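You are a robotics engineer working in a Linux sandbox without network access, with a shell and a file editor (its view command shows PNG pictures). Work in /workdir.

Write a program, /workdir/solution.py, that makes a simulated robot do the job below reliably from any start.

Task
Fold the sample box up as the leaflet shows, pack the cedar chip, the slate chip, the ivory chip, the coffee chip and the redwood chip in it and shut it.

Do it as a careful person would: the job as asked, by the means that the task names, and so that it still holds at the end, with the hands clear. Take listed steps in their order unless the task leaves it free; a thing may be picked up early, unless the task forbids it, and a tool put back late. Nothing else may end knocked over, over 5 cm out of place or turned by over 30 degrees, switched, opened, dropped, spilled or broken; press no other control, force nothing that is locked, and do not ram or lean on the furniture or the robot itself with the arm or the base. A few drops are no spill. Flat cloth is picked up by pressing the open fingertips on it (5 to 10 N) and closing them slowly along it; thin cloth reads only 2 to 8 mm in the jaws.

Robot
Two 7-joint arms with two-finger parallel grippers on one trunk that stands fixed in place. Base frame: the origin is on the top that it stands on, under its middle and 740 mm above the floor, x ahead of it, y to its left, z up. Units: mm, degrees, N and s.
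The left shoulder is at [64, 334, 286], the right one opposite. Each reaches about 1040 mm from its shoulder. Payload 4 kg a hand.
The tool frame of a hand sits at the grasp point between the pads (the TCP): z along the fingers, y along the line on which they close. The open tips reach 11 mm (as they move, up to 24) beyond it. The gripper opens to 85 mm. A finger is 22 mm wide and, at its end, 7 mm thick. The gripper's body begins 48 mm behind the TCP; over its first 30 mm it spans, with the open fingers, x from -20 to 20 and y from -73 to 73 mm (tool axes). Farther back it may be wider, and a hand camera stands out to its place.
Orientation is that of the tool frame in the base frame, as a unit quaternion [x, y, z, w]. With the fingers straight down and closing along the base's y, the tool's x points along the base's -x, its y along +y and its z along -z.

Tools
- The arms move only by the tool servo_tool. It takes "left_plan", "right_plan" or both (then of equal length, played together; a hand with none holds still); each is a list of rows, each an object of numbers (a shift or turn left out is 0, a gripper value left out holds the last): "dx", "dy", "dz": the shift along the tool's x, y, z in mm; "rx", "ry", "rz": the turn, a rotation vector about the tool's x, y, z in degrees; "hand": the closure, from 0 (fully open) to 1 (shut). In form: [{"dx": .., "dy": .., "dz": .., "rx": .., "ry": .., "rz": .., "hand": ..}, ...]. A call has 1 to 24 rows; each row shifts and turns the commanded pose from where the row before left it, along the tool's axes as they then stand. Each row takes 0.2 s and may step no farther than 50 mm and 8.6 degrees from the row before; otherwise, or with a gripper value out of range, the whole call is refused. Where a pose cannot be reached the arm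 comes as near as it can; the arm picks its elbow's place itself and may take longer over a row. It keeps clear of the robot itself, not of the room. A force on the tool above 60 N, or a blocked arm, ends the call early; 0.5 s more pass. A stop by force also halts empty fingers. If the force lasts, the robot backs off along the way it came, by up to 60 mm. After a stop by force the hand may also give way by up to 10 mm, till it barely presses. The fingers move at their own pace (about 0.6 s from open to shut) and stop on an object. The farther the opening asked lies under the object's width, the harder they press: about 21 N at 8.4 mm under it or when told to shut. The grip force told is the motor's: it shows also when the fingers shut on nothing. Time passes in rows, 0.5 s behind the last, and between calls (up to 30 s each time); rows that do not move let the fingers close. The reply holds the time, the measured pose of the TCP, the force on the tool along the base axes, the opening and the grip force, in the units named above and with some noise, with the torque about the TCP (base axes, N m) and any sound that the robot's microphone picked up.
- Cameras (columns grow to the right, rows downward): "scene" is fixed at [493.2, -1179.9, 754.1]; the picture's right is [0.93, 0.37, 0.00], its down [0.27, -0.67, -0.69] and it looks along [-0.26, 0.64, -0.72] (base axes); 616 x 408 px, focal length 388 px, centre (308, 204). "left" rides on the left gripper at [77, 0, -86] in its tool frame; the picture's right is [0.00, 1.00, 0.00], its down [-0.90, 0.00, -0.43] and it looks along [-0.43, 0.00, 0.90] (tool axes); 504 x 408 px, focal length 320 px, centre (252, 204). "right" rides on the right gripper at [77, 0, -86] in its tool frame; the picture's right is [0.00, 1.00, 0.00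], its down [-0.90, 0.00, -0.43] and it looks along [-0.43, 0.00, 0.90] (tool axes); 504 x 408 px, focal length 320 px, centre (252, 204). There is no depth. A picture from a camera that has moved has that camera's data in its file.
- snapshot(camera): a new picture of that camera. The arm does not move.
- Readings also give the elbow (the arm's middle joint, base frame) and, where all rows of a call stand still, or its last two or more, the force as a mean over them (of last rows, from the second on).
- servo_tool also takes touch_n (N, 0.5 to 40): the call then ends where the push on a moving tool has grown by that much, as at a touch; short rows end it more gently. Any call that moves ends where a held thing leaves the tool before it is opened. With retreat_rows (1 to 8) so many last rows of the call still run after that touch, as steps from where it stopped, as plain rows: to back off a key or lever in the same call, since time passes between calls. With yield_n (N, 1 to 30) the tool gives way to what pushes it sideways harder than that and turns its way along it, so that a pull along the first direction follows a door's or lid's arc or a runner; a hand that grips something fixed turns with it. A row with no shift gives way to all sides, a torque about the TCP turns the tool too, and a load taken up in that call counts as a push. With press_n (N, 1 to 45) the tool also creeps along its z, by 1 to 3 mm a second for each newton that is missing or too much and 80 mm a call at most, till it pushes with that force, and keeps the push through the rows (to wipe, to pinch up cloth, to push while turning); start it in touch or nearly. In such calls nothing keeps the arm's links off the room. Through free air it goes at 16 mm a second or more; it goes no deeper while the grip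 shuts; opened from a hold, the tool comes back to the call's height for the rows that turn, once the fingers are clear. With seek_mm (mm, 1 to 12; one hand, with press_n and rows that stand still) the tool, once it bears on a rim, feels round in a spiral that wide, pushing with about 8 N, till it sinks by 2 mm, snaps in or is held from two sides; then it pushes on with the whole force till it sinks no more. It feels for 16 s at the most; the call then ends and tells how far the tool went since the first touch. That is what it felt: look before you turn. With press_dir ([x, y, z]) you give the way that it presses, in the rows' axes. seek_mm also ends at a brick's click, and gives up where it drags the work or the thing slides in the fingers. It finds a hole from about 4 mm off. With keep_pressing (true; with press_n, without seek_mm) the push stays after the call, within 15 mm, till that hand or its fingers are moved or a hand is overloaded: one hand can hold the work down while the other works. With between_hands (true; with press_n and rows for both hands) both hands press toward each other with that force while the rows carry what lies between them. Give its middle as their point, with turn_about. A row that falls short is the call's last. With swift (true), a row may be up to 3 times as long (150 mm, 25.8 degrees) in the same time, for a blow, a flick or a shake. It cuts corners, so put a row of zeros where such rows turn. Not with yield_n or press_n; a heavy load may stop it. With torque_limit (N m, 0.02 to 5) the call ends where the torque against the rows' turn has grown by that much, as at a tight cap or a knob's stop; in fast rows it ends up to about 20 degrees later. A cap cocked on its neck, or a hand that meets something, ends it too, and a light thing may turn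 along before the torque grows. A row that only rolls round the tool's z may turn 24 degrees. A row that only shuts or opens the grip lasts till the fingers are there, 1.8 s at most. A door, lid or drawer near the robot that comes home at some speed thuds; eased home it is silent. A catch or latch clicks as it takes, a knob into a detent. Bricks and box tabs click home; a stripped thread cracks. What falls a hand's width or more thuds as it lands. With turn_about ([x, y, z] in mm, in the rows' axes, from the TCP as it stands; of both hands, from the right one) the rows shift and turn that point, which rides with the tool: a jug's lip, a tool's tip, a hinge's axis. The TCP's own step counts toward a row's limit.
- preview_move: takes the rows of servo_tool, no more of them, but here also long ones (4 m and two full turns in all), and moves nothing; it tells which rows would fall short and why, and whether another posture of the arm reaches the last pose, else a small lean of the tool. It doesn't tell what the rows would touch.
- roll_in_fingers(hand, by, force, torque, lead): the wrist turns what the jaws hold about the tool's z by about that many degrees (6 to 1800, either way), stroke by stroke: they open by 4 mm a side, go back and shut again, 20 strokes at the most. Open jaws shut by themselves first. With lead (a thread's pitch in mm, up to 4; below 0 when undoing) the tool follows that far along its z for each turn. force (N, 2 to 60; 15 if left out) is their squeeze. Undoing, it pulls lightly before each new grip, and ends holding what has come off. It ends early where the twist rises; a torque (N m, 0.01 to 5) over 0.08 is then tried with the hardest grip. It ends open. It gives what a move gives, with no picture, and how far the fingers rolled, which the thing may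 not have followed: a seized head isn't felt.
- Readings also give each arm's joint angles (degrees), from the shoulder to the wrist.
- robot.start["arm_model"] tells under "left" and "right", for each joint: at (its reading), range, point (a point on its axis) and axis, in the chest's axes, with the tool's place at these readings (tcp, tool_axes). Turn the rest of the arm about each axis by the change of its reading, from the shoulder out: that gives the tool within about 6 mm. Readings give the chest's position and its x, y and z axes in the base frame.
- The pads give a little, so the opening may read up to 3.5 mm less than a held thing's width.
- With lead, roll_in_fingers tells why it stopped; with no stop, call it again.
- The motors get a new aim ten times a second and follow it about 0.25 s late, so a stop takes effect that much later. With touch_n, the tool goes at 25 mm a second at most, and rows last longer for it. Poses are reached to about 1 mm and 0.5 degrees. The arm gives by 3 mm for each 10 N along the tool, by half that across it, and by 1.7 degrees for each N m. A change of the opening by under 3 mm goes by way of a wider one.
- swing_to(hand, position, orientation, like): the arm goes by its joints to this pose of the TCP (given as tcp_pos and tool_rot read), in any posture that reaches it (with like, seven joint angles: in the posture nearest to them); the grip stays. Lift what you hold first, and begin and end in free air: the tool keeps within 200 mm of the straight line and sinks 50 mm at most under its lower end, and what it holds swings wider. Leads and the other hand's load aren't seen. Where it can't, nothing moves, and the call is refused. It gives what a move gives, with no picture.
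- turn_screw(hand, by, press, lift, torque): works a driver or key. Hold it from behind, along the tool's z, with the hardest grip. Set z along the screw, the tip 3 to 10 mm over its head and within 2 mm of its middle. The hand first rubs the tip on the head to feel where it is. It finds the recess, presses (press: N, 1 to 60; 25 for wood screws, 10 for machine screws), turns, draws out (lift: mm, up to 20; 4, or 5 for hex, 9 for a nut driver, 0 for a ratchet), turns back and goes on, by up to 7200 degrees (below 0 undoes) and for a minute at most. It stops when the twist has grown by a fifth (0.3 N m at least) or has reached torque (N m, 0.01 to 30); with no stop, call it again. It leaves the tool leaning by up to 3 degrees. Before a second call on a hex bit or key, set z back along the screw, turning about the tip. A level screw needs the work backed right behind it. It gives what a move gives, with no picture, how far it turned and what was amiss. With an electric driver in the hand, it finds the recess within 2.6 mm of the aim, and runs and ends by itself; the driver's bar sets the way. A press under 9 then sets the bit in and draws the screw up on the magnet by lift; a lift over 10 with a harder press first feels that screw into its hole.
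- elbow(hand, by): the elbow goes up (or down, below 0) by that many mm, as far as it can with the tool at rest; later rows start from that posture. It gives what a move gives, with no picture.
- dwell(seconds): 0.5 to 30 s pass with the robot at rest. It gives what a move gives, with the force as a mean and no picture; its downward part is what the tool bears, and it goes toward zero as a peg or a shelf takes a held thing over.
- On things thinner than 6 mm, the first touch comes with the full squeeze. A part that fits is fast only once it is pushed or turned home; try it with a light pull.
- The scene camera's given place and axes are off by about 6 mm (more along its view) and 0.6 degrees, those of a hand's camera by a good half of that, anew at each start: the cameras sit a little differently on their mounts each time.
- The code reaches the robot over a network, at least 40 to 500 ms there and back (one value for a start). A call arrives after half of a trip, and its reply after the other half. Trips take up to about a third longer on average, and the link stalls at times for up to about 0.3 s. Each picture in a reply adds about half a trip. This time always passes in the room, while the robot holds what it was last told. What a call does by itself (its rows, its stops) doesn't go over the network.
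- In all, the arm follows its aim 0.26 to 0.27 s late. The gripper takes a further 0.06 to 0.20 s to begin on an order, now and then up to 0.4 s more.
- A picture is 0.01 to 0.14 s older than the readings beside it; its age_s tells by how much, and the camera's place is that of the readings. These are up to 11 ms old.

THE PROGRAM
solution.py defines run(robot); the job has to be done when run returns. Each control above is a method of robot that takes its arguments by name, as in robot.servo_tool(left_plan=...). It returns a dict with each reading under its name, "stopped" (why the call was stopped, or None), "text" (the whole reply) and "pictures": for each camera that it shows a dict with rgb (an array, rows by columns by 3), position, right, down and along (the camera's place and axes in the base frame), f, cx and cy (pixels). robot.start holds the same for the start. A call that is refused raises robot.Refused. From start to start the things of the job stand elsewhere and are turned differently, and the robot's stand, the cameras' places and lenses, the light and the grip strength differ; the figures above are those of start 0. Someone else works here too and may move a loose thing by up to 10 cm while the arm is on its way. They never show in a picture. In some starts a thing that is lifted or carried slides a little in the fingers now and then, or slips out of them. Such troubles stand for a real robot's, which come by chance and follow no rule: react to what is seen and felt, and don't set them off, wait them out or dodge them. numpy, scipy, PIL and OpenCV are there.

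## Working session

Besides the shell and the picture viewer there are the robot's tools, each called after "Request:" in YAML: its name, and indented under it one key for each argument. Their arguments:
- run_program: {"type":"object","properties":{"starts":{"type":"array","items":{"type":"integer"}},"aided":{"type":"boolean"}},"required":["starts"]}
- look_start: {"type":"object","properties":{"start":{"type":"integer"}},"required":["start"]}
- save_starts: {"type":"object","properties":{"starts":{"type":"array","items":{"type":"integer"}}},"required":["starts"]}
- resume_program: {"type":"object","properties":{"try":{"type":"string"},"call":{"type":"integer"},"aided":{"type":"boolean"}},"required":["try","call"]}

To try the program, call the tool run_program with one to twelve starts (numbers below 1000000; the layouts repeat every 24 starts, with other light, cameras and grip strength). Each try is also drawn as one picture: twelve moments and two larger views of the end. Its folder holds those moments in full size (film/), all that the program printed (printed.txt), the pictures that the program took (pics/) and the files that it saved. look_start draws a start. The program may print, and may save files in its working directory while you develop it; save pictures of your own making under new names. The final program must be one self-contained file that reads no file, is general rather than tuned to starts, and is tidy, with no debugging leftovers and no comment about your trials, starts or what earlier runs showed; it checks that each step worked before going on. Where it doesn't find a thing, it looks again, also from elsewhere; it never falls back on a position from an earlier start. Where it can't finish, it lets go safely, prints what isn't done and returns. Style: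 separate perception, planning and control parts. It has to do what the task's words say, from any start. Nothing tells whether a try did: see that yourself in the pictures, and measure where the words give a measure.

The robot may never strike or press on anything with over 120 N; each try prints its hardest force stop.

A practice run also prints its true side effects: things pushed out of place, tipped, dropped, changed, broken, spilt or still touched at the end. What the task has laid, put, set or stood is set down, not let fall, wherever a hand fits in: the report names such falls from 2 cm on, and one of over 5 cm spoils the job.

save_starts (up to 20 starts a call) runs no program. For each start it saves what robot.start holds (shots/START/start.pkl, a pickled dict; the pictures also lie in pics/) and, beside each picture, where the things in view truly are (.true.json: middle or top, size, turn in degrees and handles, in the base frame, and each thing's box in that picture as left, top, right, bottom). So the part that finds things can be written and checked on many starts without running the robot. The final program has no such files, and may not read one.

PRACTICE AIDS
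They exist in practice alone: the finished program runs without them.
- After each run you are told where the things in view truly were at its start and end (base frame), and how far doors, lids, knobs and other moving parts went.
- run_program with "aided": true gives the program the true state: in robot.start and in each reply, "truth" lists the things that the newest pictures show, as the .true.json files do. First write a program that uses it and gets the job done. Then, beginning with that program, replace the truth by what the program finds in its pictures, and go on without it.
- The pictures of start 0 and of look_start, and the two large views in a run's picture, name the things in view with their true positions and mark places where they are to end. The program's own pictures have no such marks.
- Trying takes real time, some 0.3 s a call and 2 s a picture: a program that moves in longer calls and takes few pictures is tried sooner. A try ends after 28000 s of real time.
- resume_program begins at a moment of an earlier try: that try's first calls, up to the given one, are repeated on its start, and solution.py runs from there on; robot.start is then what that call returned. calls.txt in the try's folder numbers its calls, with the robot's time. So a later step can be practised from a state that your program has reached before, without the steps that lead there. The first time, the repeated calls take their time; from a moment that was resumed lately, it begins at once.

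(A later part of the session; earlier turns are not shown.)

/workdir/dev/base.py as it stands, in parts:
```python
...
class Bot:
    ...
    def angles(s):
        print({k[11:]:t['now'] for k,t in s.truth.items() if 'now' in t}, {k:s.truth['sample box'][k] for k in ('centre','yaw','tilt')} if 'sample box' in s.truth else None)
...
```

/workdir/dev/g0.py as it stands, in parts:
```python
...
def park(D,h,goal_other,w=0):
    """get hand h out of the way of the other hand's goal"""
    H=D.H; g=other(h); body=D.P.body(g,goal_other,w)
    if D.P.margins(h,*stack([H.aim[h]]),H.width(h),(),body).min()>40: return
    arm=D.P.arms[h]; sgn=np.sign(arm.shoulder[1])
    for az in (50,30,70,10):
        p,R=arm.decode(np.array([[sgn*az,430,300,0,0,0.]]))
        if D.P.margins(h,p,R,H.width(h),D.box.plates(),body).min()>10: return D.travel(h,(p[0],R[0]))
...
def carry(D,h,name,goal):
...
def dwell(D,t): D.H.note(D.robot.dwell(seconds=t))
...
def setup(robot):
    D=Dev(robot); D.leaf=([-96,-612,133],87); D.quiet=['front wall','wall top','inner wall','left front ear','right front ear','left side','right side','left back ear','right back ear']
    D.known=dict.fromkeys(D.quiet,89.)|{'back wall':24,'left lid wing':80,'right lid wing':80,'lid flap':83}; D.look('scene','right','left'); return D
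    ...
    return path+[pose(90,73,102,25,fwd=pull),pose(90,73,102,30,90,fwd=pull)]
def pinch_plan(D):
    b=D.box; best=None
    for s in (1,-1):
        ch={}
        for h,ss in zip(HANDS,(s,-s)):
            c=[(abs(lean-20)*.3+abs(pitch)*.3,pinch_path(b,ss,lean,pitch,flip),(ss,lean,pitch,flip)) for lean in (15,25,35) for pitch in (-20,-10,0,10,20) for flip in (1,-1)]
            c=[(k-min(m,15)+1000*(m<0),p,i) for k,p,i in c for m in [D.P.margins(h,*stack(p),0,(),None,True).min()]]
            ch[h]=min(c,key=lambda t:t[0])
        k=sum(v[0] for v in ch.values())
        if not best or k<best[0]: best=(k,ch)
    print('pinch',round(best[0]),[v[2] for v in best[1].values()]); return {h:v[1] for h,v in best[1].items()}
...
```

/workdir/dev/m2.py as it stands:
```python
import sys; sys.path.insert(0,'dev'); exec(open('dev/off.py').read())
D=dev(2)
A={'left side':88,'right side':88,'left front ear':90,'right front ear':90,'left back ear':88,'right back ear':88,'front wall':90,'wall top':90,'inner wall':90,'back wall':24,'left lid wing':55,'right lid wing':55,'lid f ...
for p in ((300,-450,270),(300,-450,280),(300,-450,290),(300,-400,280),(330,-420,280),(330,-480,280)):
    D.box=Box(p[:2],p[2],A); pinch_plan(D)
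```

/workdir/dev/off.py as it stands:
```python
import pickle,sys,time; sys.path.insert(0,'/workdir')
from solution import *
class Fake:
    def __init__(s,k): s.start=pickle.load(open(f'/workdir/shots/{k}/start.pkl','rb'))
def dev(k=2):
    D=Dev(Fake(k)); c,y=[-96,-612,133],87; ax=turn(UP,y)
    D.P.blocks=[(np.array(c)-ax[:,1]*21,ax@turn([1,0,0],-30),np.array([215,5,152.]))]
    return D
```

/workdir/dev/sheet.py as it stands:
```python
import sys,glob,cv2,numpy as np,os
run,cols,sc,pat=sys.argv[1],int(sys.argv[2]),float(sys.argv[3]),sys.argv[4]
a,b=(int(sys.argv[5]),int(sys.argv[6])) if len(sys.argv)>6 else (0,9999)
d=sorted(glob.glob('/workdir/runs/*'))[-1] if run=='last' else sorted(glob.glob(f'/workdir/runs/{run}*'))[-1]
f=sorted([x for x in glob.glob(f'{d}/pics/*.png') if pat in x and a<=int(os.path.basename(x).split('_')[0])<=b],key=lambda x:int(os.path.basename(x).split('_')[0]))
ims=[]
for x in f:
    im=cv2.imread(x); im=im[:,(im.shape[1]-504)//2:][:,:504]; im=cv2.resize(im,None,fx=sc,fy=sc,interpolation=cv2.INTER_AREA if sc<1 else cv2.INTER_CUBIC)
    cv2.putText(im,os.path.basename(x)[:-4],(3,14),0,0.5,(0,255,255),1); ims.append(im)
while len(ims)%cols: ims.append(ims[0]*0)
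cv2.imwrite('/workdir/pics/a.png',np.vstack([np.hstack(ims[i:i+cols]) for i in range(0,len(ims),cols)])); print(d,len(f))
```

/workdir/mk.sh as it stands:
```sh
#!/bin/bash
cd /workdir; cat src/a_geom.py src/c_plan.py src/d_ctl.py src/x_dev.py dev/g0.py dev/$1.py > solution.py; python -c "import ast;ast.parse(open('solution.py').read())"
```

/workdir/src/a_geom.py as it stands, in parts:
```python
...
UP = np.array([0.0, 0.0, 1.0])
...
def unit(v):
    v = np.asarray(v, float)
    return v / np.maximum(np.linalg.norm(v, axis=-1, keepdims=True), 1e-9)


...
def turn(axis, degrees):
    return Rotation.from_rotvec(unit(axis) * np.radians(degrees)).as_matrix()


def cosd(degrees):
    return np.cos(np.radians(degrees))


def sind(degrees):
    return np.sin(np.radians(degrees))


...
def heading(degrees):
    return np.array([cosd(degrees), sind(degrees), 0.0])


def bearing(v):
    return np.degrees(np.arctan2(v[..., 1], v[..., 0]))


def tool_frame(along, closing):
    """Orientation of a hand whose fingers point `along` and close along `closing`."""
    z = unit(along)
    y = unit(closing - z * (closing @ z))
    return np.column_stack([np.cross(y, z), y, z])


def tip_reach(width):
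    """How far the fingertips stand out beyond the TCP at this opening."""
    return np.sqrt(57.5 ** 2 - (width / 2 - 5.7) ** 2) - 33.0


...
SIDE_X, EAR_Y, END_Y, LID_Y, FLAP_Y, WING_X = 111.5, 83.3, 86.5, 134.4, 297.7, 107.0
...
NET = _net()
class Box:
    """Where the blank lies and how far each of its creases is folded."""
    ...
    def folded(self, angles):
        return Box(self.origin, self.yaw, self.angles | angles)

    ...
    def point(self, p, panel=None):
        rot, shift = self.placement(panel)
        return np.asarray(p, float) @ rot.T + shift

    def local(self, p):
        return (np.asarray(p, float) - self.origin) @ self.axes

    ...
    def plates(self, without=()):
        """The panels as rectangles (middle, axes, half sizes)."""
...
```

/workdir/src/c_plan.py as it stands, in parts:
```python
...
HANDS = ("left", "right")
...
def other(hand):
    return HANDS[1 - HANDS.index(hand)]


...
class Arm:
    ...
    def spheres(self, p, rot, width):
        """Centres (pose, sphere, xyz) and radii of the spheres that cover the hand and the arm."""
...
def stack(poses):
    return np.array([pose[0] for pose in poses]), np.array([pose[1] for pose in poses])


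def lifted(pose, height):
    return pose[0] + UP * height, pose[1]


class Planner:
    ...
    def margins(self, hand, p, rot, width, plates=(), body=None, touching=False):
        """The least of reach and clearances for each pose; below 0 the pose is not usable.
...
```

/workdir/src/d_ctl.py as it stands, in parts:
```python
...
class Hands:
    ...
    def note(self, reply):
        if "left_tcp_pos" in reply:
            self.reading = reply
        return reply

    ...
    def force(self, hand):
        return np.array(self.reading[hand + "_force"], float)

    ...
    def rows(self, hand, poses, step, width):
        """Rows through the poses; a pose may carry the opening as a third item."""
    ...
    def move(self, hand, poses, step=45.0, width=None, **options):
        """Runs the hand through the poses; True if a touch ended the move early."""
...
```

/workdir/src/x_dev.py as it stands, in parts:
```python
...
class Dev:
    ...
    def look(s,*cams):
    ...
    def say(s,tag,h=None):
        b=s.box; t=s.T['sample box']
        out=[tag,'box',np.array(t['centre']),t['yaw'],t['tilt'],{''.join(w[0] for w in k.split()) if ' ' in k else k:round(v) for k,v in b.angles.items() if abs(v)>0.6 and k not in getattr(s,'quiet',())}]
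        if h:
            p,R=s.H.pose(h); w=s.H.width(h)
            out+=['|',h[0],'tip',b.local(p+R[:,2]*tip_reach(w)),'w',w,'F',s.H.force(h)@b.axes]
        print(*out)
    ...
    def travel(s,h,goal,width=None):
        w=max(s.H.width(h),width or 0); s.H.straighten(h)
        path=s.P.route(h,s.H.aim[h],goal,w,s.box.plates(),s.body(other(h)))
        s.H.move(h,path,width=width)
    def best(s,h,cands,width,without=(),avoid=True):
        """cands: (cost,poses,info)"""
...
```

```bash
cd /workdir && cat >> dev/g0.py <<'E'
def corner_path(b,s,pitch,flip,alpha=25,along=128,meet=22):
    X,Y=b.axes[:,0],b.axes[:,1]; o=s*X
    def frame(t):
        m=Y*cosd(t)+UP*sind(t); y=o*cosd(alpha)-m*sind(alpha); z=unit(-UP+y*(y@UP))
        return m,y,turn(y*s,pitch)@tool_frame(z,flip*y)
    def on(t,w,out=0,off=0,r=along):
        m,y,R=frame(t); u=UP*cosd(t)-Y*sind(t); x=R[:,0]
        inner=b.point([0,END_Y,49.5])+u*r+m*(1.5+11*abs(x@m)+off)+o*(WING_X-3-50*cosd(alpha)+11*abs(x@o)+out)
        return inner+y*w/2-R[:,2]*tip_reach(w),R,w
    def up(t,back=0):
        p,R,w=on(0,80,14,0,163.5); L=212
        return p+Y*(L*cosd(t)+back)+UP*(L*sind(t)-L-np.interp(t,[24,90],[35,30])),R,w
    t0=b.angles['back wall']
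    rise=[(up(t0,16)[0]+UP*80,*up(t0)[1:]),up(t0,16)]+[up(t) for t in np.linspace(t0,90,5)]+[on(meet/2,80,14),on(meet,80,14)]
    join=[(on(meet,80,14,15)[0]+UP*70,*on(meet,80,14)[1:]),on(meet,80,14,15),on(meet,80,14)]
    down=[on(meet,65,7),on(meet,50)]+[on(t,50) for t in (32,42,52,62,72,78)]+[on(78,50,12),on(84,50,12),on(91,50,12,-1)]
    return rise,join,down,[on(91,50,12,15),on(91,50,12,120)]
def corner_plan(D):
    b=D.box; best=None
    for s in (1,-1):
      for A in HANDS:
        ch={}
        for h,ss in zip(HANDS,(s,-s)):
            c=[]
            for pitch in range(-30,31,10):
                for flip in (1,-1):
                    P=corner_path(b,ss,pitch,flip); p=P[h!=A]+P[2]+P[3]
                    m=D.P.margins(h,*stack(p),60,(),None,True).min(); c.append((abs(pitch)*.3-min(m,15)+1000*(m<0),P,(ss,pitch,flip)))
            ch[h]=min(c,key=lambda t:t[0])
        k=sum(v[0] for v in ch.values())
        if not best or k<best[0]: best=(k,ch,A)
    print('corner',round(best[0]),best[2],[v[2] for v in best[1].values()]); return best[2],{h:v[1] for h,v in best[1].items()},{h:v[2] for h,v in best[1].items()}
def both(D,paths,step=10):
    H=D.H; rows={h:[] for h in HANDS}
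    for k in range(len(paths['left'])):
        n=max(len(H.rows(h,[paths[h][k]],step,None)) for h in HANDS)
        for h in HANDS:
            a,b=H.aim[h],paths[h][k]; rows[h]+=[r for r,_ in H.rows(h,[(a[0]+(b[0]-a[0])*t,a[1]@Rotation.from_rotvec(Rotation.from_matrix(a[1].T@b[1]).as_rotvec()*t).as_matrix(),*b[2:]) for t in np.arange(1,n+1)/n],50,None)]; H.aim[h]=b[:2]
    for k in range(0,len(rows['left']),24): H.note(D.robot.servo_tool(left_plan=rows['left'][k:k+24],right_plan=rows['right'][k:k+24]))
def corner(D):
    H=D.H; A,P,I=corner_plan(D); B=other(A)
    def rep(tag): D.look('scene',A); D.say(tag,A); print('     B',H.force(B)@D.box.axes)
    park(D,B,P[A][0][-1][:2],80); D.travel(A,P[A][0][0][:2],80); H.move(A,P[A][0][1:7],step=15); rep('up'); H.move(A,P[A][0][7:],step=10); dwell(D,8); rep('meet')
    P={h:corner_path(D.box,*I[h]) for h in HANDS}; H.move(A,P[A][0][-1:],step=8); rep('again')
    D.travel(B,P[B][1][0][:2],80); H.move(B,P[B][1][1:],step=15)
    for ks in ((0,1),(2,3),(4,),(5,),(6,7),(8,9,10)):
        both(D,{h:[P[h][2][k] for k in ks] for h in HANDS}); rep(ks[-1])
    dwell(D,12); both(D,{h:P[h][3] for h in HANDS},12); rep('free'); dwell(D,30); rep('later')
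E
sed -i 's/pinch_plan(D)/corner_plan(D)/; s/for p in (.*/for p in ((300,-420,282),(300,-450,250),(300,-450,310),(305,-492,200),(300,-400,90),(300,-480,280)):/' dev/m2.py; ./mk.sh g2; python dev/m2.py; sed -n '/^45[6-9]/p;/^46[0-2]/p' runs/070_start2/calls.txt
```

```text
corner -24 right [(-1, -20, 1), (1, 0, 1)]
corner 1000 right [(-1, 30, 1), (1, 0, 1)]
corner -11 left [(-1, -20, -1), (1, 0, 1)]
corner 1056 right [(-1, 30, 1), (1, -20, 1)]
corner 1014 right [(1, 0, 1), (-1, -10, 1)]
corner 995 right [(-1, -30, 1), (1, 0, 1)]
456 898.9 s servo_tool
457 901.8 s servo_tool
458 902.0 s snapshot
459 902.3 s snapshot
460 907.4 s servo_tool
461 913.0 s servo_tool
462 915.3 s servo_tool
```

```bash
cd /workdir && cat > dev/g2.py <<'E'
def run(robot):
    D=setup(robot); D.known|={'left lid wing':53,'right lid wing':57,'lid flap':96}; D.look('scene','right')
    corner(D)
E
./mk.sh g2
```

```text
(no output)
```

Request:
resume_program:
  try: "070_start2"
  call: 459
  aided: true

```text
start 2: the program ran to its end; ended at 1002 s after 45 calls; force stops 0; side effects: none; picture: runs/073_start2/film.png
truly, at the start (base frame, mm): sample box middle [285.0, -547.0, 2.0], turned -179.0 degrees; cedar chip middle [235.0, -258.0, 10.0], turned -21.0 degrees; sample box inside top [285.0, -548.0, 3.0], turned -179.0 degrees; slate chip middle [335.0, -249.0, 10.0], turned -178.0 degrees; ivory chip middle [273.0, -144.0, 10.0], turned 155.0 degrees; coffee chip middle [152.0, -151.0, 10.0], turned -4.0 degrees; redwood chip middle [144.0, -254.0, 10.0], turned -98.0 degrees; sample box left side middle [420.0, -544.0, 2.0], turned to 0.0 degrees (shut 90.0, open 0.0); sample box left back ear middle [422.0, -654.0, 2.0], turned to 0.0 degrees (shut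 90.0, open 0.0); sample box left front ear middle [418.0, -431.0, 2.0], turned to -0.0 degrees (shut 90.0, open 0.0); sample box left lid wing middle [415.0, -763.0, 2.0], turned to 0.0 degrees (shut 90.0, open 0.0); sample box back wall middle [287.0, -657.0, 2.0], turned to -0.0 degrees (shut 90.0, open 0.0); sample box front wall middle [282.0, -436.0, 2.0], turned to -0.0 degrees (shut 90.0, open 0.0); sample box lid middle [289.0, -763.0, 2.0], turned to 0.0 degrees (shut 90.0, open 0.0); sample box wall top middle [282.0, -408.0, 2.0], turned to -0.0 degrees (shut 90.0, open 0.0); sample box inner wall middle [281.0, -382.0, 2.0], turned to -0.0 degrees (shut 90.0, open 0.0)
truly, at the end (base frame, mm): sample box middle [238.0, -429.0, 2.0], turned -91.0 degrees; slate chip middle [226.0, -482.0, 13.0], turned 89.0 degrees; ivory chip middle [230.0, -483.0, 32.0], turned 89.0 degrees; sample box right lid wing middle [258.0, -553.0, 96.0], turned to 23.1 degrees (shut 90.0, open 0.0); sample box lid flap middle [193.0, -428.0, 133.0], turned to 95.8 degrees (shut 90.0, open 0.0); sample box lid middle [267.0, -429.0, 100.0], turned to 59.8 degrees (shut 90.0, open 0.0); sample box right side middle [236.0, -540.0, 26.0], turned to 88.8 degrees (shut 90.0, open 0.0); sample box wall top middle [154.0, -427.0, 50.0], turned to 83.8 degrees (shut 90.0, open 0.0); sample box inner wall middle [158.0, -427.0, 27.0], turned to 95.2 degrees (shut 90.0, open 0.0); sample box front wall middle [151.0, -427.0, 26.0], turned to 89.4 degrees (shut 90.0, open 0.0); sample box back wall middle [328.0, -430.0, 25.0], turned to 82.0 degrees (shut 90.0, open 0.0); leaflet middle [-96.0, -612.0, 133.0], turned 87.0 degrees; green t-shirt middle [242.0, 54.0, 41.0], its own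 corners (two of the hem, then the upper outer ends) [[378.0, 10.0, 2.0], [242.0, 35.0, 1.0], [328.0, 131.0, 3.0], [312.0, -25.0, 1.0]], the middle of its top edge [102.0, 63.0, 9.0], 13% lying open
truly, parts that move: sample box left side turns from 90 (shut) to 0 (open) degrees: 0 at the start, 0 to 90.1 on the way, 90 at the end; sample box left back ear turns from 90 (shut) to 0 (open) degrees: 0 at the start, 0 to 88.8 on the way, 88.8 at the end; sample box left front ear turns from 90 (shut) to 0 (open) degrees: -0 at the start, -0 to 89.6 on the way, 89.6 at the end; sample box left lid wing turns from 90 (shut) to 0 (open) degrees: 0 at the start, 0 to 53.1 on the way, 53.1 at the end; sample box back wall turns from 90 (shut) to 0 (open) degrees: -0 at the start, -0 to 90.9 on the way, 82 at the end; sample box front wall turns from 90 (shut) to 0 (open) degrees: -0 at the start, -0 to 89.4 on the way, 89.4 at the end; sample box lid turns from 90 (shut) to 0 (open) degrees: 0 at the start, -1.1 to 75 on the way, 59.8 at the end; sample box wall top turns from 90 (shut) to 0 (open) degrees: -0 at the start, -0 to 83.9 on the way, 83.8 at the end
corner -24 right [(-1, -20, 1), (1, 0, 1)]
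up box [ 286. -422.    2.] -83.0 0 {'bw': 77, 'lid': 8, 'lf': 96, 'rlw': 57, 'llw': 53} | r tip [107.1 109.1 180.6] w 79.8 F [ 0.7  0.3 -0.9]
     B [-0.4 -0.2 -0.5]
meet box [ 283. -424.    2.] -84.0 0 {'bw': 90, 'lid': 8, 'lf': 96, 'rlw': 57, 'llw': 53} | r tip [106.4  66.2 165.3] w 79.8 F [0.6 1.2 0.5]
     B [-0.   0.6  0.9]
again box [ 262. -426.    2.] -92.0 0 {'bw': 90, 'lid': 7, 'lf': 96, 'rlw': 57, 'llw': 53} | r tip [105.3  70.2 165.2] w 79.8 F [-0.5  1.3  0.2]
     B [ 0.2 -0.3 -0.2]
1 box [ 234. -422.    3.] -91.0 1 {'bw': 86, 'lid': 9, 'lf': 96, 'rlw': 57, 'llw': 53} | r tip [ 84.3  99.3 169. ] w 50.7 F [ 6.1  0.3 -1.1]
     B [-6.2  0.6  1.1]
3 box [ 235. -425.    2.] -91.0 0 {'bw': 90, 'lid': 26, 'lf': 96, 'rlw': 57, 'llw': 53} | r tip [ 84.2  60.3 145. ] w 50.7 F [ 3.7 -0.4  2.2]
     B [-4.2  0.   2.1]
4 box [ 238. -427.    2.] -91.0 0 {'bw': 90, 'lid': 40, 'lf': 96, 'rlw': 57, 'llw': 53} | r tip [ 83.9  41.  127.1] w 50.7 F [4.  1.4 3. ]
     B [-4.  -0.4 -0.3]
5 box [ 239. -427.    2.] -92.0 0 {'bw': 91, 'lid': 53, 'lf': 96, 'rlw': 39, 'llw': 53} | r tip [ 86.   29.4 109.8] w 51.2 F [ 4.  -0.6  7. ]
     B [-5.3 -1.2  2.3]
7 box [ 241. -427.    2.] -92.0 0 {'bw': 91, 'lid': 75, 'lf': 96, 'rlw': 7, 'llw': 53} | r tip [88.8 15.1 72.2] w 52.2 F [ 6.9 -0.6  7.1]
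     B [-6.7  0.6  0.2]
STOP stopped in row 3 (left hand): the held thing left the tool; the commanded pose is now the measured one 63.9 52.2 [253.4, -526.6, 91.0]
10 box [ 240. -427.    2.] -92.0 0 {'bw': 91, 'lid': 75, 'lf': 96, 'rlw': 7, 'llw': 53} | r tip [90.5 16.5 72.1] w 52.2 F [0.3 0.6 2.3]
     B [ 0.1 -0.6 -0.2]
free box [ 238. -429.    2.] -91.0 0 {'bw': 82, 'lid': 60, 'lf': 96, 'rlw': 23, 'llw': 53} | r tip [ 87.7  14.  192.1] w 50.5 F [-0.5 -0.4 -0.5]
     B [0.6 0.  0.4]
later box [ 238. -429.    2.] -91.0 0 {'bw': 82, 'lid': 60, 'lf': 96, 'rlw': 23, 'llw': 53} | r tip [ 87.5  14.  191.7] w 50.5 F [-0.6  0.3  0. ]
     B [ 0.4 -0.6 -0.5]
```

```bash
cd /workdir && ls runs/073_start2/pics | grep png | tr '\n' ' '; python dev/sheet.py 073 3 1.0 scene 460 520
```

```text
515_scene.png 516_scene.png 517_right.png 518_left.png 519_scene.png 520_right.png 524_scene.png 525_right.png 528_scene.png 529_right.png 531_scene.png 532_right.png 537_scene.png 538_right.png 540_scene.png 541_right.png 543_scene.png 544_right.png 546_scene.png 547_right.png 549_scene.png 550_right.png 552_scene.png 553_right.png 556_scene.png 557_right.png 559_scene.png 560_right.png /workdir/runs/073_start2 3
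```

View /workdir/pics/a.png

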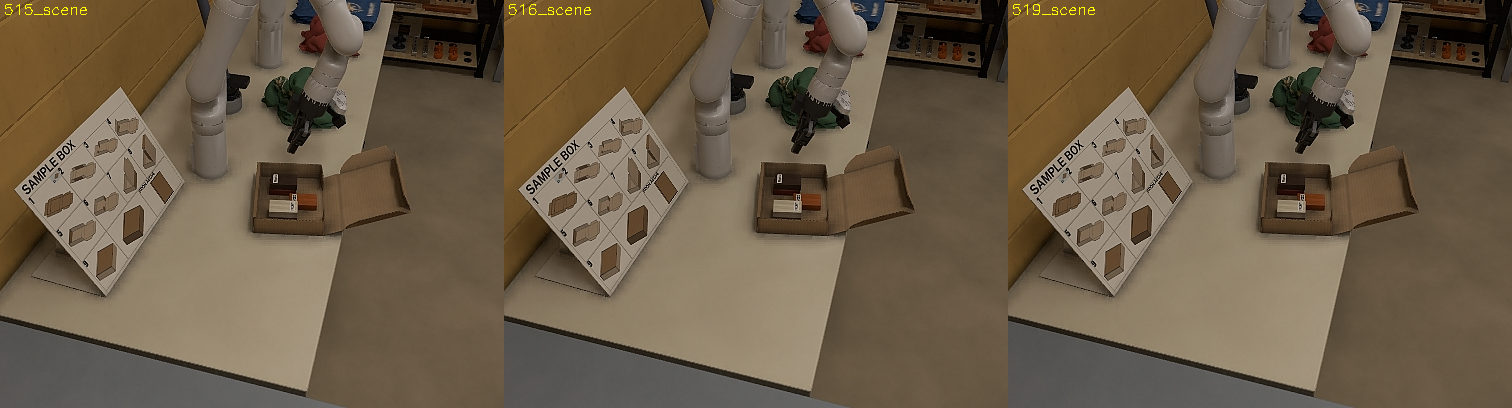

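```bash
cd /workdir && python - <<'E'
import cv2,numpy as np
ims=[cv2.resize(cv2.imread(f'runs/073_start2/pics/{n}_scene.png')[60:260,200:400],None,fx=2.4,fy=2.4,interpolation=cv2.INTER_CUBIC) for n in (528,537,540,543,546,549)]
cv2.imwrite('pics/a.png',np.vstack([np.hstack(ims[:3]),np.hstack(ims[3:])]))
E
```

```text
(no output)
```

View /workdir/pics/a.png

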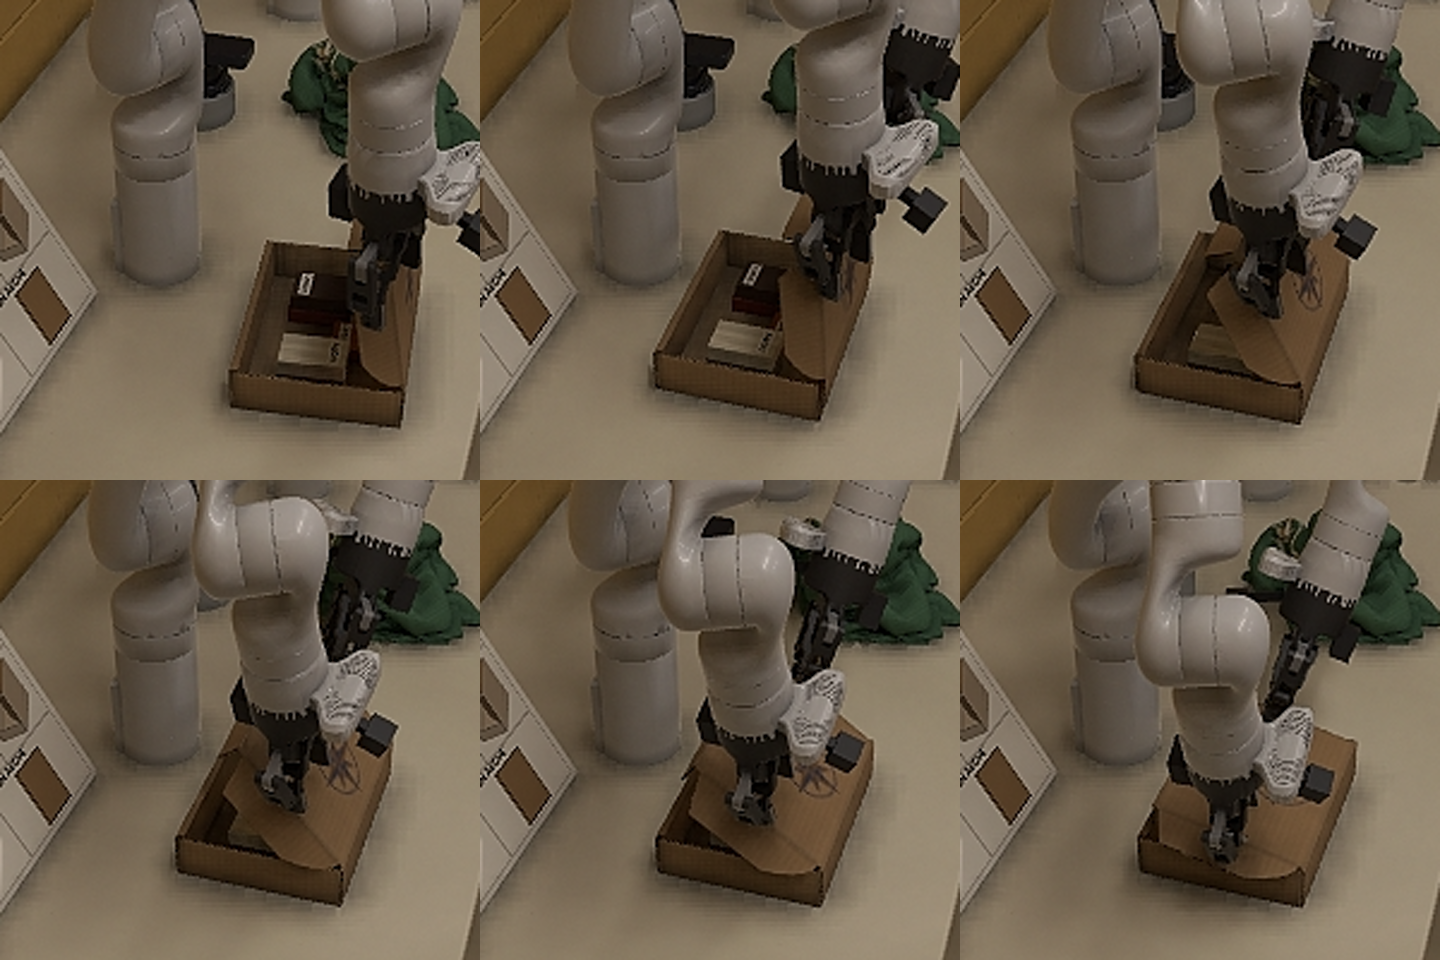

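```bash
cd /workdir && cat >> dev/g0.py <<'E'
def precrease(D,top=40):
    H=D.H; b=D.box; X,Y=b.axes[:,0],b.axes[:,1]; best=None
    def path(pitch,flip,lean):
        R=turn(X,-lean)@turn(Y,pitch)@tool_frame(-UP,flip*Y)
        def pose(y,z): return b.point([0,y+7,z+11*abs(sind(pitch))])-R[:,2]*tip_reach(0),R
        t0=b.angles['back wall']; L=212
        def up(t,back=0): return pose(END_Y+L*cosd(t)+5+back,L*sind(t)-np.interp(t,[t0,90],[35,25]))
        def on(t,r=140): return pose(END_Y-r*sind(t)+1.5*cosd(t),49.5+r*cosd(t)+1.5*sind(t))
        return [lifted(up(t0,12),80),up(t0,12)]+[up(t) for t in np.linspace(t0,90,5)]+[on(t) for t in np.linspace(10,top,4)]+[on(15),up(75),up(55),lifted(up(50,12),70)]
    swept=b.folded({'back wall':90,'lid':top}).plates()
    for h in HANDS:
        g=other(h)
        c=[(abs(pt)*.5+le*.3-min(m,15)+1000*(m<0),p) for pt in range(-30,31,10) for fl in (1,-1) for le in (0,10) for p in [path(pt,fl,le)] for m in [D.P.margins(h,*stack(p),0,(),None,True).min()]]
        k,p=min(c,key=lambda t:t[0]); cc,r=D.P.arms[h].spheres(*stack(p),0); body=(cc.reshape(-1,3),np.tile(r,len(cc))); c=[]
        for pt in range(-50,51,10):
            for le in (10,20,30):
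                for fl in (1,-1):
                    R=turn(X,le)@turn(Y,pt)@tool_frame(-UP,fl*Y); q=(b.point([0,-END_Y-1.5-9,18])-R[:,2]*tip_reach(0),R); qs=[lifted((q[0]-Y*8,R),80),(q[0]-Y*8,R),q]
                    m=D.P.margins(g,*stack(qs),0,swept,body,True).min(); c.append((abs(pt)*.2-min(m,15)+1000*(m<0),qs))
        k2,qs=min(c,key=lambda t:t[0])
        if not best or k+k2<best[0]: best=(k+k2,h,p,qs)
    k,h,p,qs=best; g=other(h); print('precrease',k,h)
    def rep(tag): D.look('scene',h); D.say(tag,h); print('     B',H.force(g)@D.box.axes)
    if k>500: return
    park(D,h,qs[0]); D.travel(g,qs[0],0); H.move(g,qs[1:],step=15); D.travel(h,p[0],0); H.move(h,p[1:7],step=15); rep('up'); H.move(h,p[7:11],step=10); rep('top'); dwell(D,10); rep('held')
    H.move(h,p[11:],step=15); H.move(g,qs[1::-1]); rep('free')
def corner_path(b,s,pitch,flip,alpha=25,along=128,meet=28,w=55):
    X,Y=b.axes[:,0],b.axes[:,1]; o=s*X
    def on(t,out=0,off=0,r=along):
        m=Y*cosd(t)+UP*sind(t); y=o*cosd(alpha)-m*sind(alpha); R=turn(y*s,pitch)@tool_frame(unit(-UP+y*(y@UP)),flip*y)
        u=UP*cosd(t)-Y*sind(t); x=R[:,0]
        inner=b.point([0,END_Y,49.5])+u*r+m*(1.5+11*abs(x@m)+off)+o*(WING_X-1-w*cosd(alpha)+11*abs(x@o)+out)
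        return inner+y*w/2-R[:,2]*tip_reach(w),R,w
    edge=b.local(b.point([0,FLAP_Y,0],'lid')); t0=np.degrees(np.arctan2(edge[2],edge[1]-END_Y))
    def up(t,back=0):
        p,R,_=on(0,30,0,163.5); L=210
        return p+Y*(L*cosd(t)+back)+UP*(L*sind(t)-L-30),R,w
    rise=[(up(t0,16)[0]+UP*80,*up(t0)[1:]),up(t0,16)]+[up(t) for t in np.linspace(t0,90,3)]+[on(meet/2,30),on(meet,30)]
    down=[on(meet,15),on(meet)]+[on(t) for t in (38,48,58,68,76)]+[on(76,12),on(84,12),on(91,12,-1)]
    return rise,rise,down,[on(91,12,15),on(91,12,120)]
def corner(D):
    H=D.H; A,P,I=corner_plan(D); A='right'; B='left'
    def rep(tag): D.look('scene','right','left'); D.say(tag,A); print('     B',H.force(B)@D.box.axes)
    park(D,B,P[A][0][0][:2],55); D.travel(A,P[A][0][0][:2],55); D.travel(B,P[B][0][0][:2],55)
    both(D,{h:P[h][0][1:] for h in HANDS},15); rep('meet')
    for ks in ((0,1),(2,3),(4,5,6),(7,8,9)):
        both(D,{h:[P[h][2][k] for k in ks] for h in HANDS}); rep(ks[-1])
    both(D,{h:[P[h][2][-1]] for h in HANDS}); dwell(D,12); rep('held'); both(D,{h:P[h][3] for h in HANDS},12); rep('free'); dwell(D,30); rep('later')
E
cat > dev/g2.py <<'E'
def run(robot):
    D=setup(robot); D.known|={'left lid wing':53,'right lid wing':57,'lid flap':96}; D.look('scene','right')
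    precrease(D); D.look(); corner(D)
E
./mk.sh g2; cat > dev/m2.py <<'E'
import sys; sys.path.insert(0,'dev'); exec(open('dev/off.py').read())
D=dev(2)
A={'left side':88,'right side':88,'left front ear':90,'right front ear':90,'left back ear':88,'right back ear':88,'front wall':90,'wall top':90,'inner wall':90,'back wall':24,'left lid wing':55,'right lid wing':55,'lid flap':97}
for p in ((302,-418,282),(320,-450,282),(330,-480,270)):
    D.box=Box(p[:2],p[2],A)
    try: precrease(D)
    except Exception as e: print(type(e))
    D.box=D.box.folded({'back wall':52,'lid':18}); corner_plan(D)
E
python dev/m2.py
```

```text
precrease 1029.076732696401 left
corner 1041 left [(-1, 0, 1), (1, 0, 1)]
precrease 1029.9290973032105 right
corner 1076 left [(-1, 0, 1), (1, 0, 1)]
precrease 1012.1458239635424 right
corner 1136 left [(-1, 30, 1), (1, 0, 1)]
```

```bash
cd /workdir && sed -i "s/    if k>500: return/    if k>500 or not hasattr(D.robot,'servo_tool'): return/" dev/g0.py && ./mk.sh g2 && cat > dev/m2.py <<'E'
import sys; sys.path.insert(0,'dev'); exec(open('dev/off.py').read())
D=dev(2)
A={'left side':88,'right side':88,'left front ear':90,'right front ear':90,'left back ear':88,'right back ear':88,'front wall':90,'wall top':90,'inner wall':90,'back wall':24,'left lid wing':55,'right lid wing':55,'lid flap':97}
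for p in ((330,-330,270),(330,-250,270),(330,-330,300),(330,-400,310),(330,-330,240),(300,-450,320),(250,-500,330),(330,-330,90),(330,-400,120)):
    D.box=Box(p[:2],p[2],A); print(p,end=' ')
    precrease(D)
    D.box=D.box.folded({'back wall':52,'lid':18}); corner_plan(D)
E
time python dev/m2.py
```

```text
(330, -330, 270) precrease -15.231299251543426 right
corner 1005 left [(-1, 30, 1), (1, 0, 1)]
(330, -250, 270) precrease -21.46883573443442 right
corner -11 left [(-1, 30, 1), (1, -10, 1)]
(330, -330, 300) precrease -12.058289774485221 left
corner -21 left [(-1, 10, -1), (1, 0, 1)]
(330, -400, 310) precrease -18.0 left
corner -16 left [(-1, 0, -1), (1, 0, 1)]
(330, -330, 240) precrease -18.79743190199656 right
corner 1073 left [(-1, 20, 1), (1, -20, 1)]
(300, -450, 320) precrease -7.4950671841816074 left
corner -10 left [(-1, -20, -1), (1, 0, 1)]
(250, -500, 330) precrease 1113.65203785422 right
corner 1053 left [(-1, -30, 1), (1, 0, 1)]
(330, -330, 90) precrease 2095.6557722181597 right
corner -15 left [(1, 20, -1), (-1, 30, 1)]
(330, -400, 120) precrease -18.353188241682435 right
corner 1048 left [(1, 0, 1), (-1, 0, 1)]
real	0m3.986s
user	0m4.000s
sys	0m0.188s
```

```bash
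cd /workdir && cat > dev/g2.py <<'E'
def run(robot):
    D=setup(robot); D.known|={'left lid wing':53,'right lid wing':57,'lid flap':96}; D.look('scene','right')
    carry(D,'right','left side',Box((325,-380),305)); D.look()
    precrease(D); D.look(); corner(D)
E
./mk.sh g2
```

```text
(no output)
```

Request:
resume_program:
  try: "070_start2"
  call: 459
  aided: true

```text
start 2: the program ran to its end; ended at 1069 s after 80 calls; force stops 0; side effects: none; picture: runs/074_start2/film.png
truly, at the start (base frame, mm): sample box middle [285.0, -547.0, 2.0], turned -179.0 degrees; cedar chip middle [235.0, -258.0, 10.0], turned -21.0 degrees; sample box inside top [285.0, -548.0, 3.0], turned -179.0 degrees; slate chip middle [335.0, -249.0, 10.0], turned -178.0 degrees; ivory chip middle [273.0, -144.0, 10.0], turned 155.0 degrees; coffee chip middle [152.0, -151.0, 10.0], turned -4.0 degrees; redwood chip middle [144.0, -254.0, 10.0], turned -98.0 degrees; sample box left side middle [420.0, -544.0, 2.0], turned to 0.0 degrees (shut 90.0, open 0.0); sample box left back ear middle [422.0, -654.0, 2.0], turned to 0.0 degrees (shut 90.0, open 0.0); sample box left front ear middle [418.0, -431.0, 2.0], turned to -0.0 degrees (shut 90.0, open 0.0); sample box left lid wing middle [415.0, -763.0, 2.0], turned to 0.0 degrees (shut 90.0, open 0.0); sample box back wall middle [287.0, -657.0, 2.0], turned to -0.0 degrees (shut 90.0, open 0.0); sample box front wall middle [282.0, -436.0, 2.0], turned to -0.0 degrees (shut 90.0, open 0.0); sample box lid middle [289.0, -763.0, 2.0], turned to 0.0 degrees (shut 90.0, open 0.0); sample box wall top middle [282.0, -408.0, 2.0], turned to -0.0 degrees (shut 90.0, open 0.0); sample box inner wall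 middle [281.0, -382.0, 2.0], turned to -0.0 degrees (shut 90.0, open 0.0)
truly, at the end (base frame, mm): sample box middle [318.0, -385.0, 2.0], turned -53.0 degrees; cedar chip middle [348.0, -365.0, 13.0], turned -53.0 degrees; slate chip middle [336.0, -435.0, 13.0], turned 126.0 degrees; ivory chip middle [338.0, -434.0, 32.0], turned 126.0 degrees; coffee chip middle [274.0, -348.0, 32.0], turned -54.0 degrees; redwood chip middle [271.0, -351.0, 13.0], turned 127.0 degrees; sample box lid flap middle [280.0, -414.0, 140.0], turned to 96.2 degrees (shut 90.0, open 0.0); sample box right lid wing middle [391.0, -466.0, 91.0], turned to 85.5 degrees (shut 90.0, open 0.0); sample box left lid wing middle [262.0, -292.0, 91.0], turned to 85.3 degrees (shut 90.0, open 0.0); sample box lid middle [338.0, -371.0, 103.0], turned to 48.5 degrees (shut 90.0, open 0.0); sample box right side middle [385.0, -475.0, 26.0], turned to 88.9 degrees (shut 90.0, open 0.0); sample box wall top middle [251.0, -435.0, 50.0], turned to 83.8 degrees (shut 90.0, open 0.0); sample box left side middle [252.0, -295.0, 26.0], turned to 88.8 degrees (shut 90.0, open 0.0); sample box right front ear middle [300.0, -501.0, 26.0], turned to 89.6 degrees (shut 90.0, open 0.0); sample box left front ear middle [202.0, -368.0, 26.0], turned to 89.9 degrees (shut 90.0, open 0.0); sample box right back ear middle [436.0, -404.0, 26.0], turned to 90.1 degrees (shut 90.0, open 0.0)
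truly, parts that move: sample box left side turns from 90 (shut) to 0 (open) degrees: 0 at the start, 0 to 90 on the way, 88.8 at the end; sample box left back ear turns from 90 (shut) to 0 (open) degrees: 0 at the start, 0 to 93.1 on the way, 90 at the end; sample box left front ear turns from 90 (shut) to 0 (open) degrees: -0 at the start, -0 to 89.9 on the way, 89.9 at the end; sample box left lid wing turns from 90 (shut) to 0 (open) degrees: 0 at the start, 0 to 88.7 on the way, 85.3 at the end; sample box back wall turns from 90 (shut) to 0 (open) degrees: -0 at the start, -0 to 89.1 on the way, 87.9 at the end; sample box front wall turns from 90 (shut) to 0 (open) degrees: -0 at the start, -0 to 89.4 on the way, 89.4 at the end; sample box lid turns from 90 (shut) to 0 (open) degrees: 0 at the start, -1.1 to 48.5 on the way, 48.5 at the end; sample box wall top turns from 90 (shut) to 0 (open) degrees: -0 at the start, -0 to 83.8 on the way, 83.8 at the end
 | r tip [-110.3   -1.1  100.4] w 40.0 F [-0.1 -1.4  0. ]
precrease -16.0 left
elbow [78, 53] 5 56.9
elbow [78, 49] 5 58.0
elbow [78, 50] 5 58.3
elbow [76, 47] 2 59.4
up box [ 325. -380.    2.] -54.0 0 {'bw': 24, 'lid': 9, 'lf': 96, 'rlw': 57, 'llw': 53} | l tip [  0.   99.5 187.9] w 0.1 F [-0.1  0.9  0.1]
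     B [-0.1 -0.6  0.7]
top box [ 325. -380.    2.] -54.0 0 {'bw': 24, 'lid': 38, 'lf': 96, 'rlw': 57, 'llw': 53} | l tip [  0.6   7.4 161.1] w 0.1 F [0.7 0.8 1.6]
     B [ 0.2 -1.5  0. ]
held box [ 325. -380.    2.] -54.0 0 {'bw': 24, 'lid': 38, 'lf': 96, 'rlw': 57, 'llw': 53} | l tip [  0.5   7.2 160.9] w 0.1 F [0.5 0.7 1.4]
     B [ 0.2 -0.9  0. ]
free box [ 325. -380.    2.] -54.0 0 {'bw': 24, 'lid': 19, 'lf': 96, 'rlw': 57, 'llw': 53} | l tip [  3.5 246.2 202. ] w 0.1 F [ 0.5 -1.4  0.5]
     B [ 0.1  0.6 -0.1]
corner -23 left [(-1, 0, -1), (1, 0, 1)]
elbow [82, 61] 2 70.2
meet box [ 324. -379.    2.] -54.0 0 {'bw': 89, 'lid': 29, 'lf': 96, 'rlw': 57, 'llw': 53} | r tip [117.6  26.1 160.9] w 55.3 F [0.2 0.6 1.1]
     B [0.2 0.7 0.9]
1 box [ 325. -382.    2.] -53.0 0 {'bw': 88, 'lid': 30, 'lf': 96, 'rlw': 90, 'llw': 82} | r tip [ 87.4  26.2 160.6] w 55.6 F [ 4.6 -0.9  0.1]
     B [-5.8 -0.7  0.9]
3 box [ 319. -388.    2.] -53.0 0 {'bw': 88, 'lid': 42, 'lf': 96, 'rlw': 91, 'llw': 80} | r tip [ 86.   -0.1 137.3] w 56.5 F [ 4.7  2.1 11.9]
     B [-7.   1.5  8. ]
STOP stopped in row 3 (left hand): the held thing left the tool; the commanded pose is now the measured one 60.1 55.3 [367.7, -463.7, 145.3]
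6 box [ 318. -385.    2.] -53.0 0 {'bw': 88, 'lid': 48, 'lf': 96, 'rlw': 86, 'llw': 88} | r tip [ 86.4  -5.7 126.3] w 55.3 F [ 2.   0.7 -0.8]
     B [-3.8  0.2  1.8]
STOP stopped in row 3 (left hand): the held thing left the tool; the commanded pose is now the measured one 58.0 55.0 [369.5, -468.7, 144.9]
9 box [ 318. -385.    2.] -53.0 0 {'bw': 88, 'lid': 48, 'lf': 96, 'rlw': 86, 'llw': 85} | r tip [ 91.5  -7.2 125.8] w 55.0 F [0.1 0.  0.2]
     B [-0.7  0.  -0.7]
held box [ 318. -385.    2.] -53.0 0 {'bw': 88, 'lid': 48, 'lf': 96, 'rlw': 86, 'llw': 85} | r tip [ 91.7  -7.1 126. ] w 55.0 F [0.5 0.5 0.8]
     B [-0.4  0.  -0.3]
free box [ 318. -385.    2.] -53.0 0 {'bw': 88, 'lid': 48, 'lf': 96, 'rlw': 86, 'llw': 85} | r tip [ 79.7  -7.  245. ] w 55.0 F [-0.8 -0.4 -0.9]
     B [ 0.3 -0.1  0.3]
later box [ 318. -385.    2.] -53.0 0 {'bw': 88, 'lid': 48, 'lf': 96, 'rlw': 86, 'llw': 85} | r tip [ 79.7  -7.  245. ] w 55.0 F [ 0.9 -0.6 -0.4]
     B [0.6 0.9 0.2]
```

```bash
cd /workdir && tail -1 runs/074_start2/calls.txt; grep -n dwell runs/074_start2/calls.txt | tail -4; cat > dev/g3.py <<'E'
def run(robot):
    D=setup(robot); H=D.H; h='right'; b=D.box
    path,_=D.best(h,[(abs(pt),[(b.point([0,y,z])-R[:,2]*tip_reach(0),R) for y,z in ((-25,210),(-10,140),(-30,90),(-35,49))],(pt,roll)) for pt in (0,10,20) for roll in range(0,360,90) for R in [turn(np.cross(heading(bearing(b.origin-D.P.arms[h].foot)),UP),-pt)@tool_frame(-UP,heading(b.yaw+roll))]],0,without=NET)
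    park(D,other(h),path[0]); D.travel(h,path[0],0); H.move(h,path[1:3],step=10); D.look('scene',h); D.say('mid',h); H.move(h,path[3:],step=8); D.look('scene',h); D.say('down',h);dwell(D,15); D.look('scene',h); D.say('held',h)
    H.move(h,[lifted(H.aim[h],15)],step=5); H.move(h,[lifted(H.aim[h],150)]); D.look('scene',h); D.say('free',h)
    for k in range(3): dwell(D,30); D.look('scene',h); D.say('later',h)
E
./mk.sh g3
```

```text
539 1068.6 s snapshot
360:360 700.7 s dwell
490:490 962.9 s dwell
528:528 1031.5 s dwell
536:536 1067.8 s dwell
```

Request:
resume_program:
  try: "074_start2"
  call: 539
  aided: true

```text
start 2: the program crashed; ended at 1070 s after 3 calls; force stops 0; side effects: none; picture: runs/075_start2/film.png
truly, at the start (base frame, mm): sample box middle [285.0, -547.0, 2.0], turned -179.0 degrees; cedar chip middle [235.0, -258.0, 10.0], turned -21.0 degrees; sample box inside top [285.0, -548.0, 3.0], turned -179.0 degrees; slate chip middle [335.0, -249.0, 10.0], turned -178.0 degrees; ivory chip middle [273.0, -144.0, 10.0], turned 155.0 degrees; coffee chip middle [152.0, -151.0, 10.0], turned -4.0 degrees; redwood chip middle [144.0, -254.0, 10.0], turned -98.0 degrees; sample box left side middle [420.0, -544.0, 2.0], turned to 0.0 degrees (shut 90.0, open 0.0); sample box left back ear middle [422.0, -654.0, 2.0], turned to 0.0 degrees (shut 90.0, open 0.0); sample box left front ear middle [418.0, -431.0, 2.0], turned to -0.0 degrees (shut 90.0, open 0.0); sample box left lid wing middle [415.0, -763.0, 2.0], turned to 0.0 degrees (shut 90.0, open 0.0); sample box back wall middle [287.0, -657.0, 2.0], turned to -0.0 degrees (shut 90.0, open 0.0); sample box front wall middle [282.0, -436.0, 2.0], turned to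 -0.0 degrees (shut 90.0, open 0.0); sample box lid middle [289.0, -763.0, 2.0], turned to 0.0 degrees (shut 90.0, open 0.0); sample box wall top middle [282.0, -408.0, 2.0], turned to -0.0 degrees (shut 90.0, open 0.0); sample box inner wall middle [281.0, -382.0, 2.0], turned to -0.0 degrees (shut 90.0, open 0.0)
truly, at the end (base frame, mm): sample box middle [318.0, -385.0, 2.0], turned -53.0 degrees; cedar chip middle [348.0, -365.0, 13.0], turned -53.0 degrees; slate chip middle [336.0, -435.0, 13.0], turned 126.0 degrees; ivory chip middle [338.0, -434.0, 32.0], turned 126.0 degrees; coffee chip middle [274.0, -348.0, 32.0], turned -54.0 degrees; redwood chip middle [271.0, -351.0, 13.0], turned 127.0 degrees; sample box lid flap middle [280.0, -414.0, 140.0], turned to 96.2 degrees (shut 90.0, open 0.0); sample box right lid wing middle [391.0, -466.0, 91.0], turned to 85.5 degrees (shut 90.0, open 0.0); sample box left lid wing middle [262.0, -292.0, 91.0], turned to 85.3 degrees (shut 90.0, open 0.0); sample box lid middle [338.0, -371.0, 103.0], turned to 48.5 degrees (shut 90.0, open 0.0); sample box right side middle [385.0, -475.0, 26.0], turned to 88.9 degrees (shut 90.0, open 0.0); sample box wall top middle [251.0, -435.0, 50.0], turned to 83.8 degrees (shut 90.0, open 0.0); sample box left side middle [252.0, -295.0, 26.0], turned to 88.8 degrees (shut 90.0, open 0.0); sample box right front ear middle [300.0, -501.0, 26.0], turned to 89.6 degrees (shut 90.0, open 0.0); sample box left front ear middle [202.0, -368.0, 26.0], turned to 89.9 degrees (shut 90.0, open 0.0); sample box right back ear middle [436.0, -404.0, 26.0], turned to 90.1 degrees (shut 90.0, open 0.0)
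truly, parts that move: sample box left side turns from 90 (shut) to 0 (open) degrees: 0 at the start, 0 to 90 on the way, 88.8 at the end; sample box left back ear turns from 90 (shut) to 0 (open) degrees: 0 at the start, 0 to 93.1 on the way, 90 at the end; sample box left front ear turns from 90 (shut) to 0 (open) degrees: -0 at the start, -0 to 89.9 on the way, 89.9 at the end; sample box left lid wing turns from 90 (shut) to 0 (open) degrees: 0 at the start, 0 to 88.7 on the way, 85.3 at the end; sample box back wall turns from 90 (shut) to 0 (open) degrees: -0 at the start, -0 to 89.2 on the way, 87.9 at the end; sample box front wall turns from 90 (shut) to 0 (open) degrees: -0 at the start, -0 to 89.4 on the way, 89.4 at the end; sample box lid turns from 90 (shut) to 0 (open) degrees: 0 at the start, -1.1 to 48.5 on the way, 48.5 at the end; sample box wall top turns from 90 (shut) to 0 (open) degrees: -0 at the start, -0 to 83.8 on the way, 83.8 at the end
 best right -20.1 (0, 0)
Traceback (most recent call last):
  File "solution.py", line 1132, in run
    path,_=D.best(h,[(abs(pt),[(b.point([0,y,z])-R[:,2]*tip_reach(0),R) for y,z in ((-25,210),(-10,140),(-30,90),(-35,49))],(pt,roll)) for pt in (0,10,20) for roll in range(0,360,90) for R in [turn(np.cross(heading(bearing(b.origin-D.P.arms[h].foot)),UP),-pt)@tool_frame(-UP,heading(b.yaw+roll))]],0,without=NET)
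           ~~~~~~^^^^^^^^^^^^^^^^^^^^^^^^^^^^^^^^^^^^^^^^^^^^^^^^^^^^^^^^^^^^^^^^^^^^^^^^^^^^^^^^^^^^^^^^^^^^^^^^^^^^^^^^^^^^^^^^^^^^^^^^^^^^^^^^^^^^^^^^^^^^^^^^^^^^^^^^^^^^^^^^^^^^^^^^^^^^^^^^^^^^^^^^^^^^^^^^^^^^^^^^^^^^^^^^^^^^^^^^^^^^^^^^^^^^^^^^^^^^^^^^^^^^^^^^^^^^^^^^^^^^^^^^^^^^^^^^^^^^^^^^^^^^^^^^^^^^^^^
  File "solution.py", line 528, in best
    if out[0][1]<-15: raise Trouble('none')
                      ^^^^^^^^^^^^^^^^^^^^^
<run_path>.Trouble: none
```

```bash
cd /workdir && sed -i 's/,0,without=NET)/,0,without=NET,avoid=False)/' dev/g3.py && ./mk.sh g3
```

```text
(no output)
```

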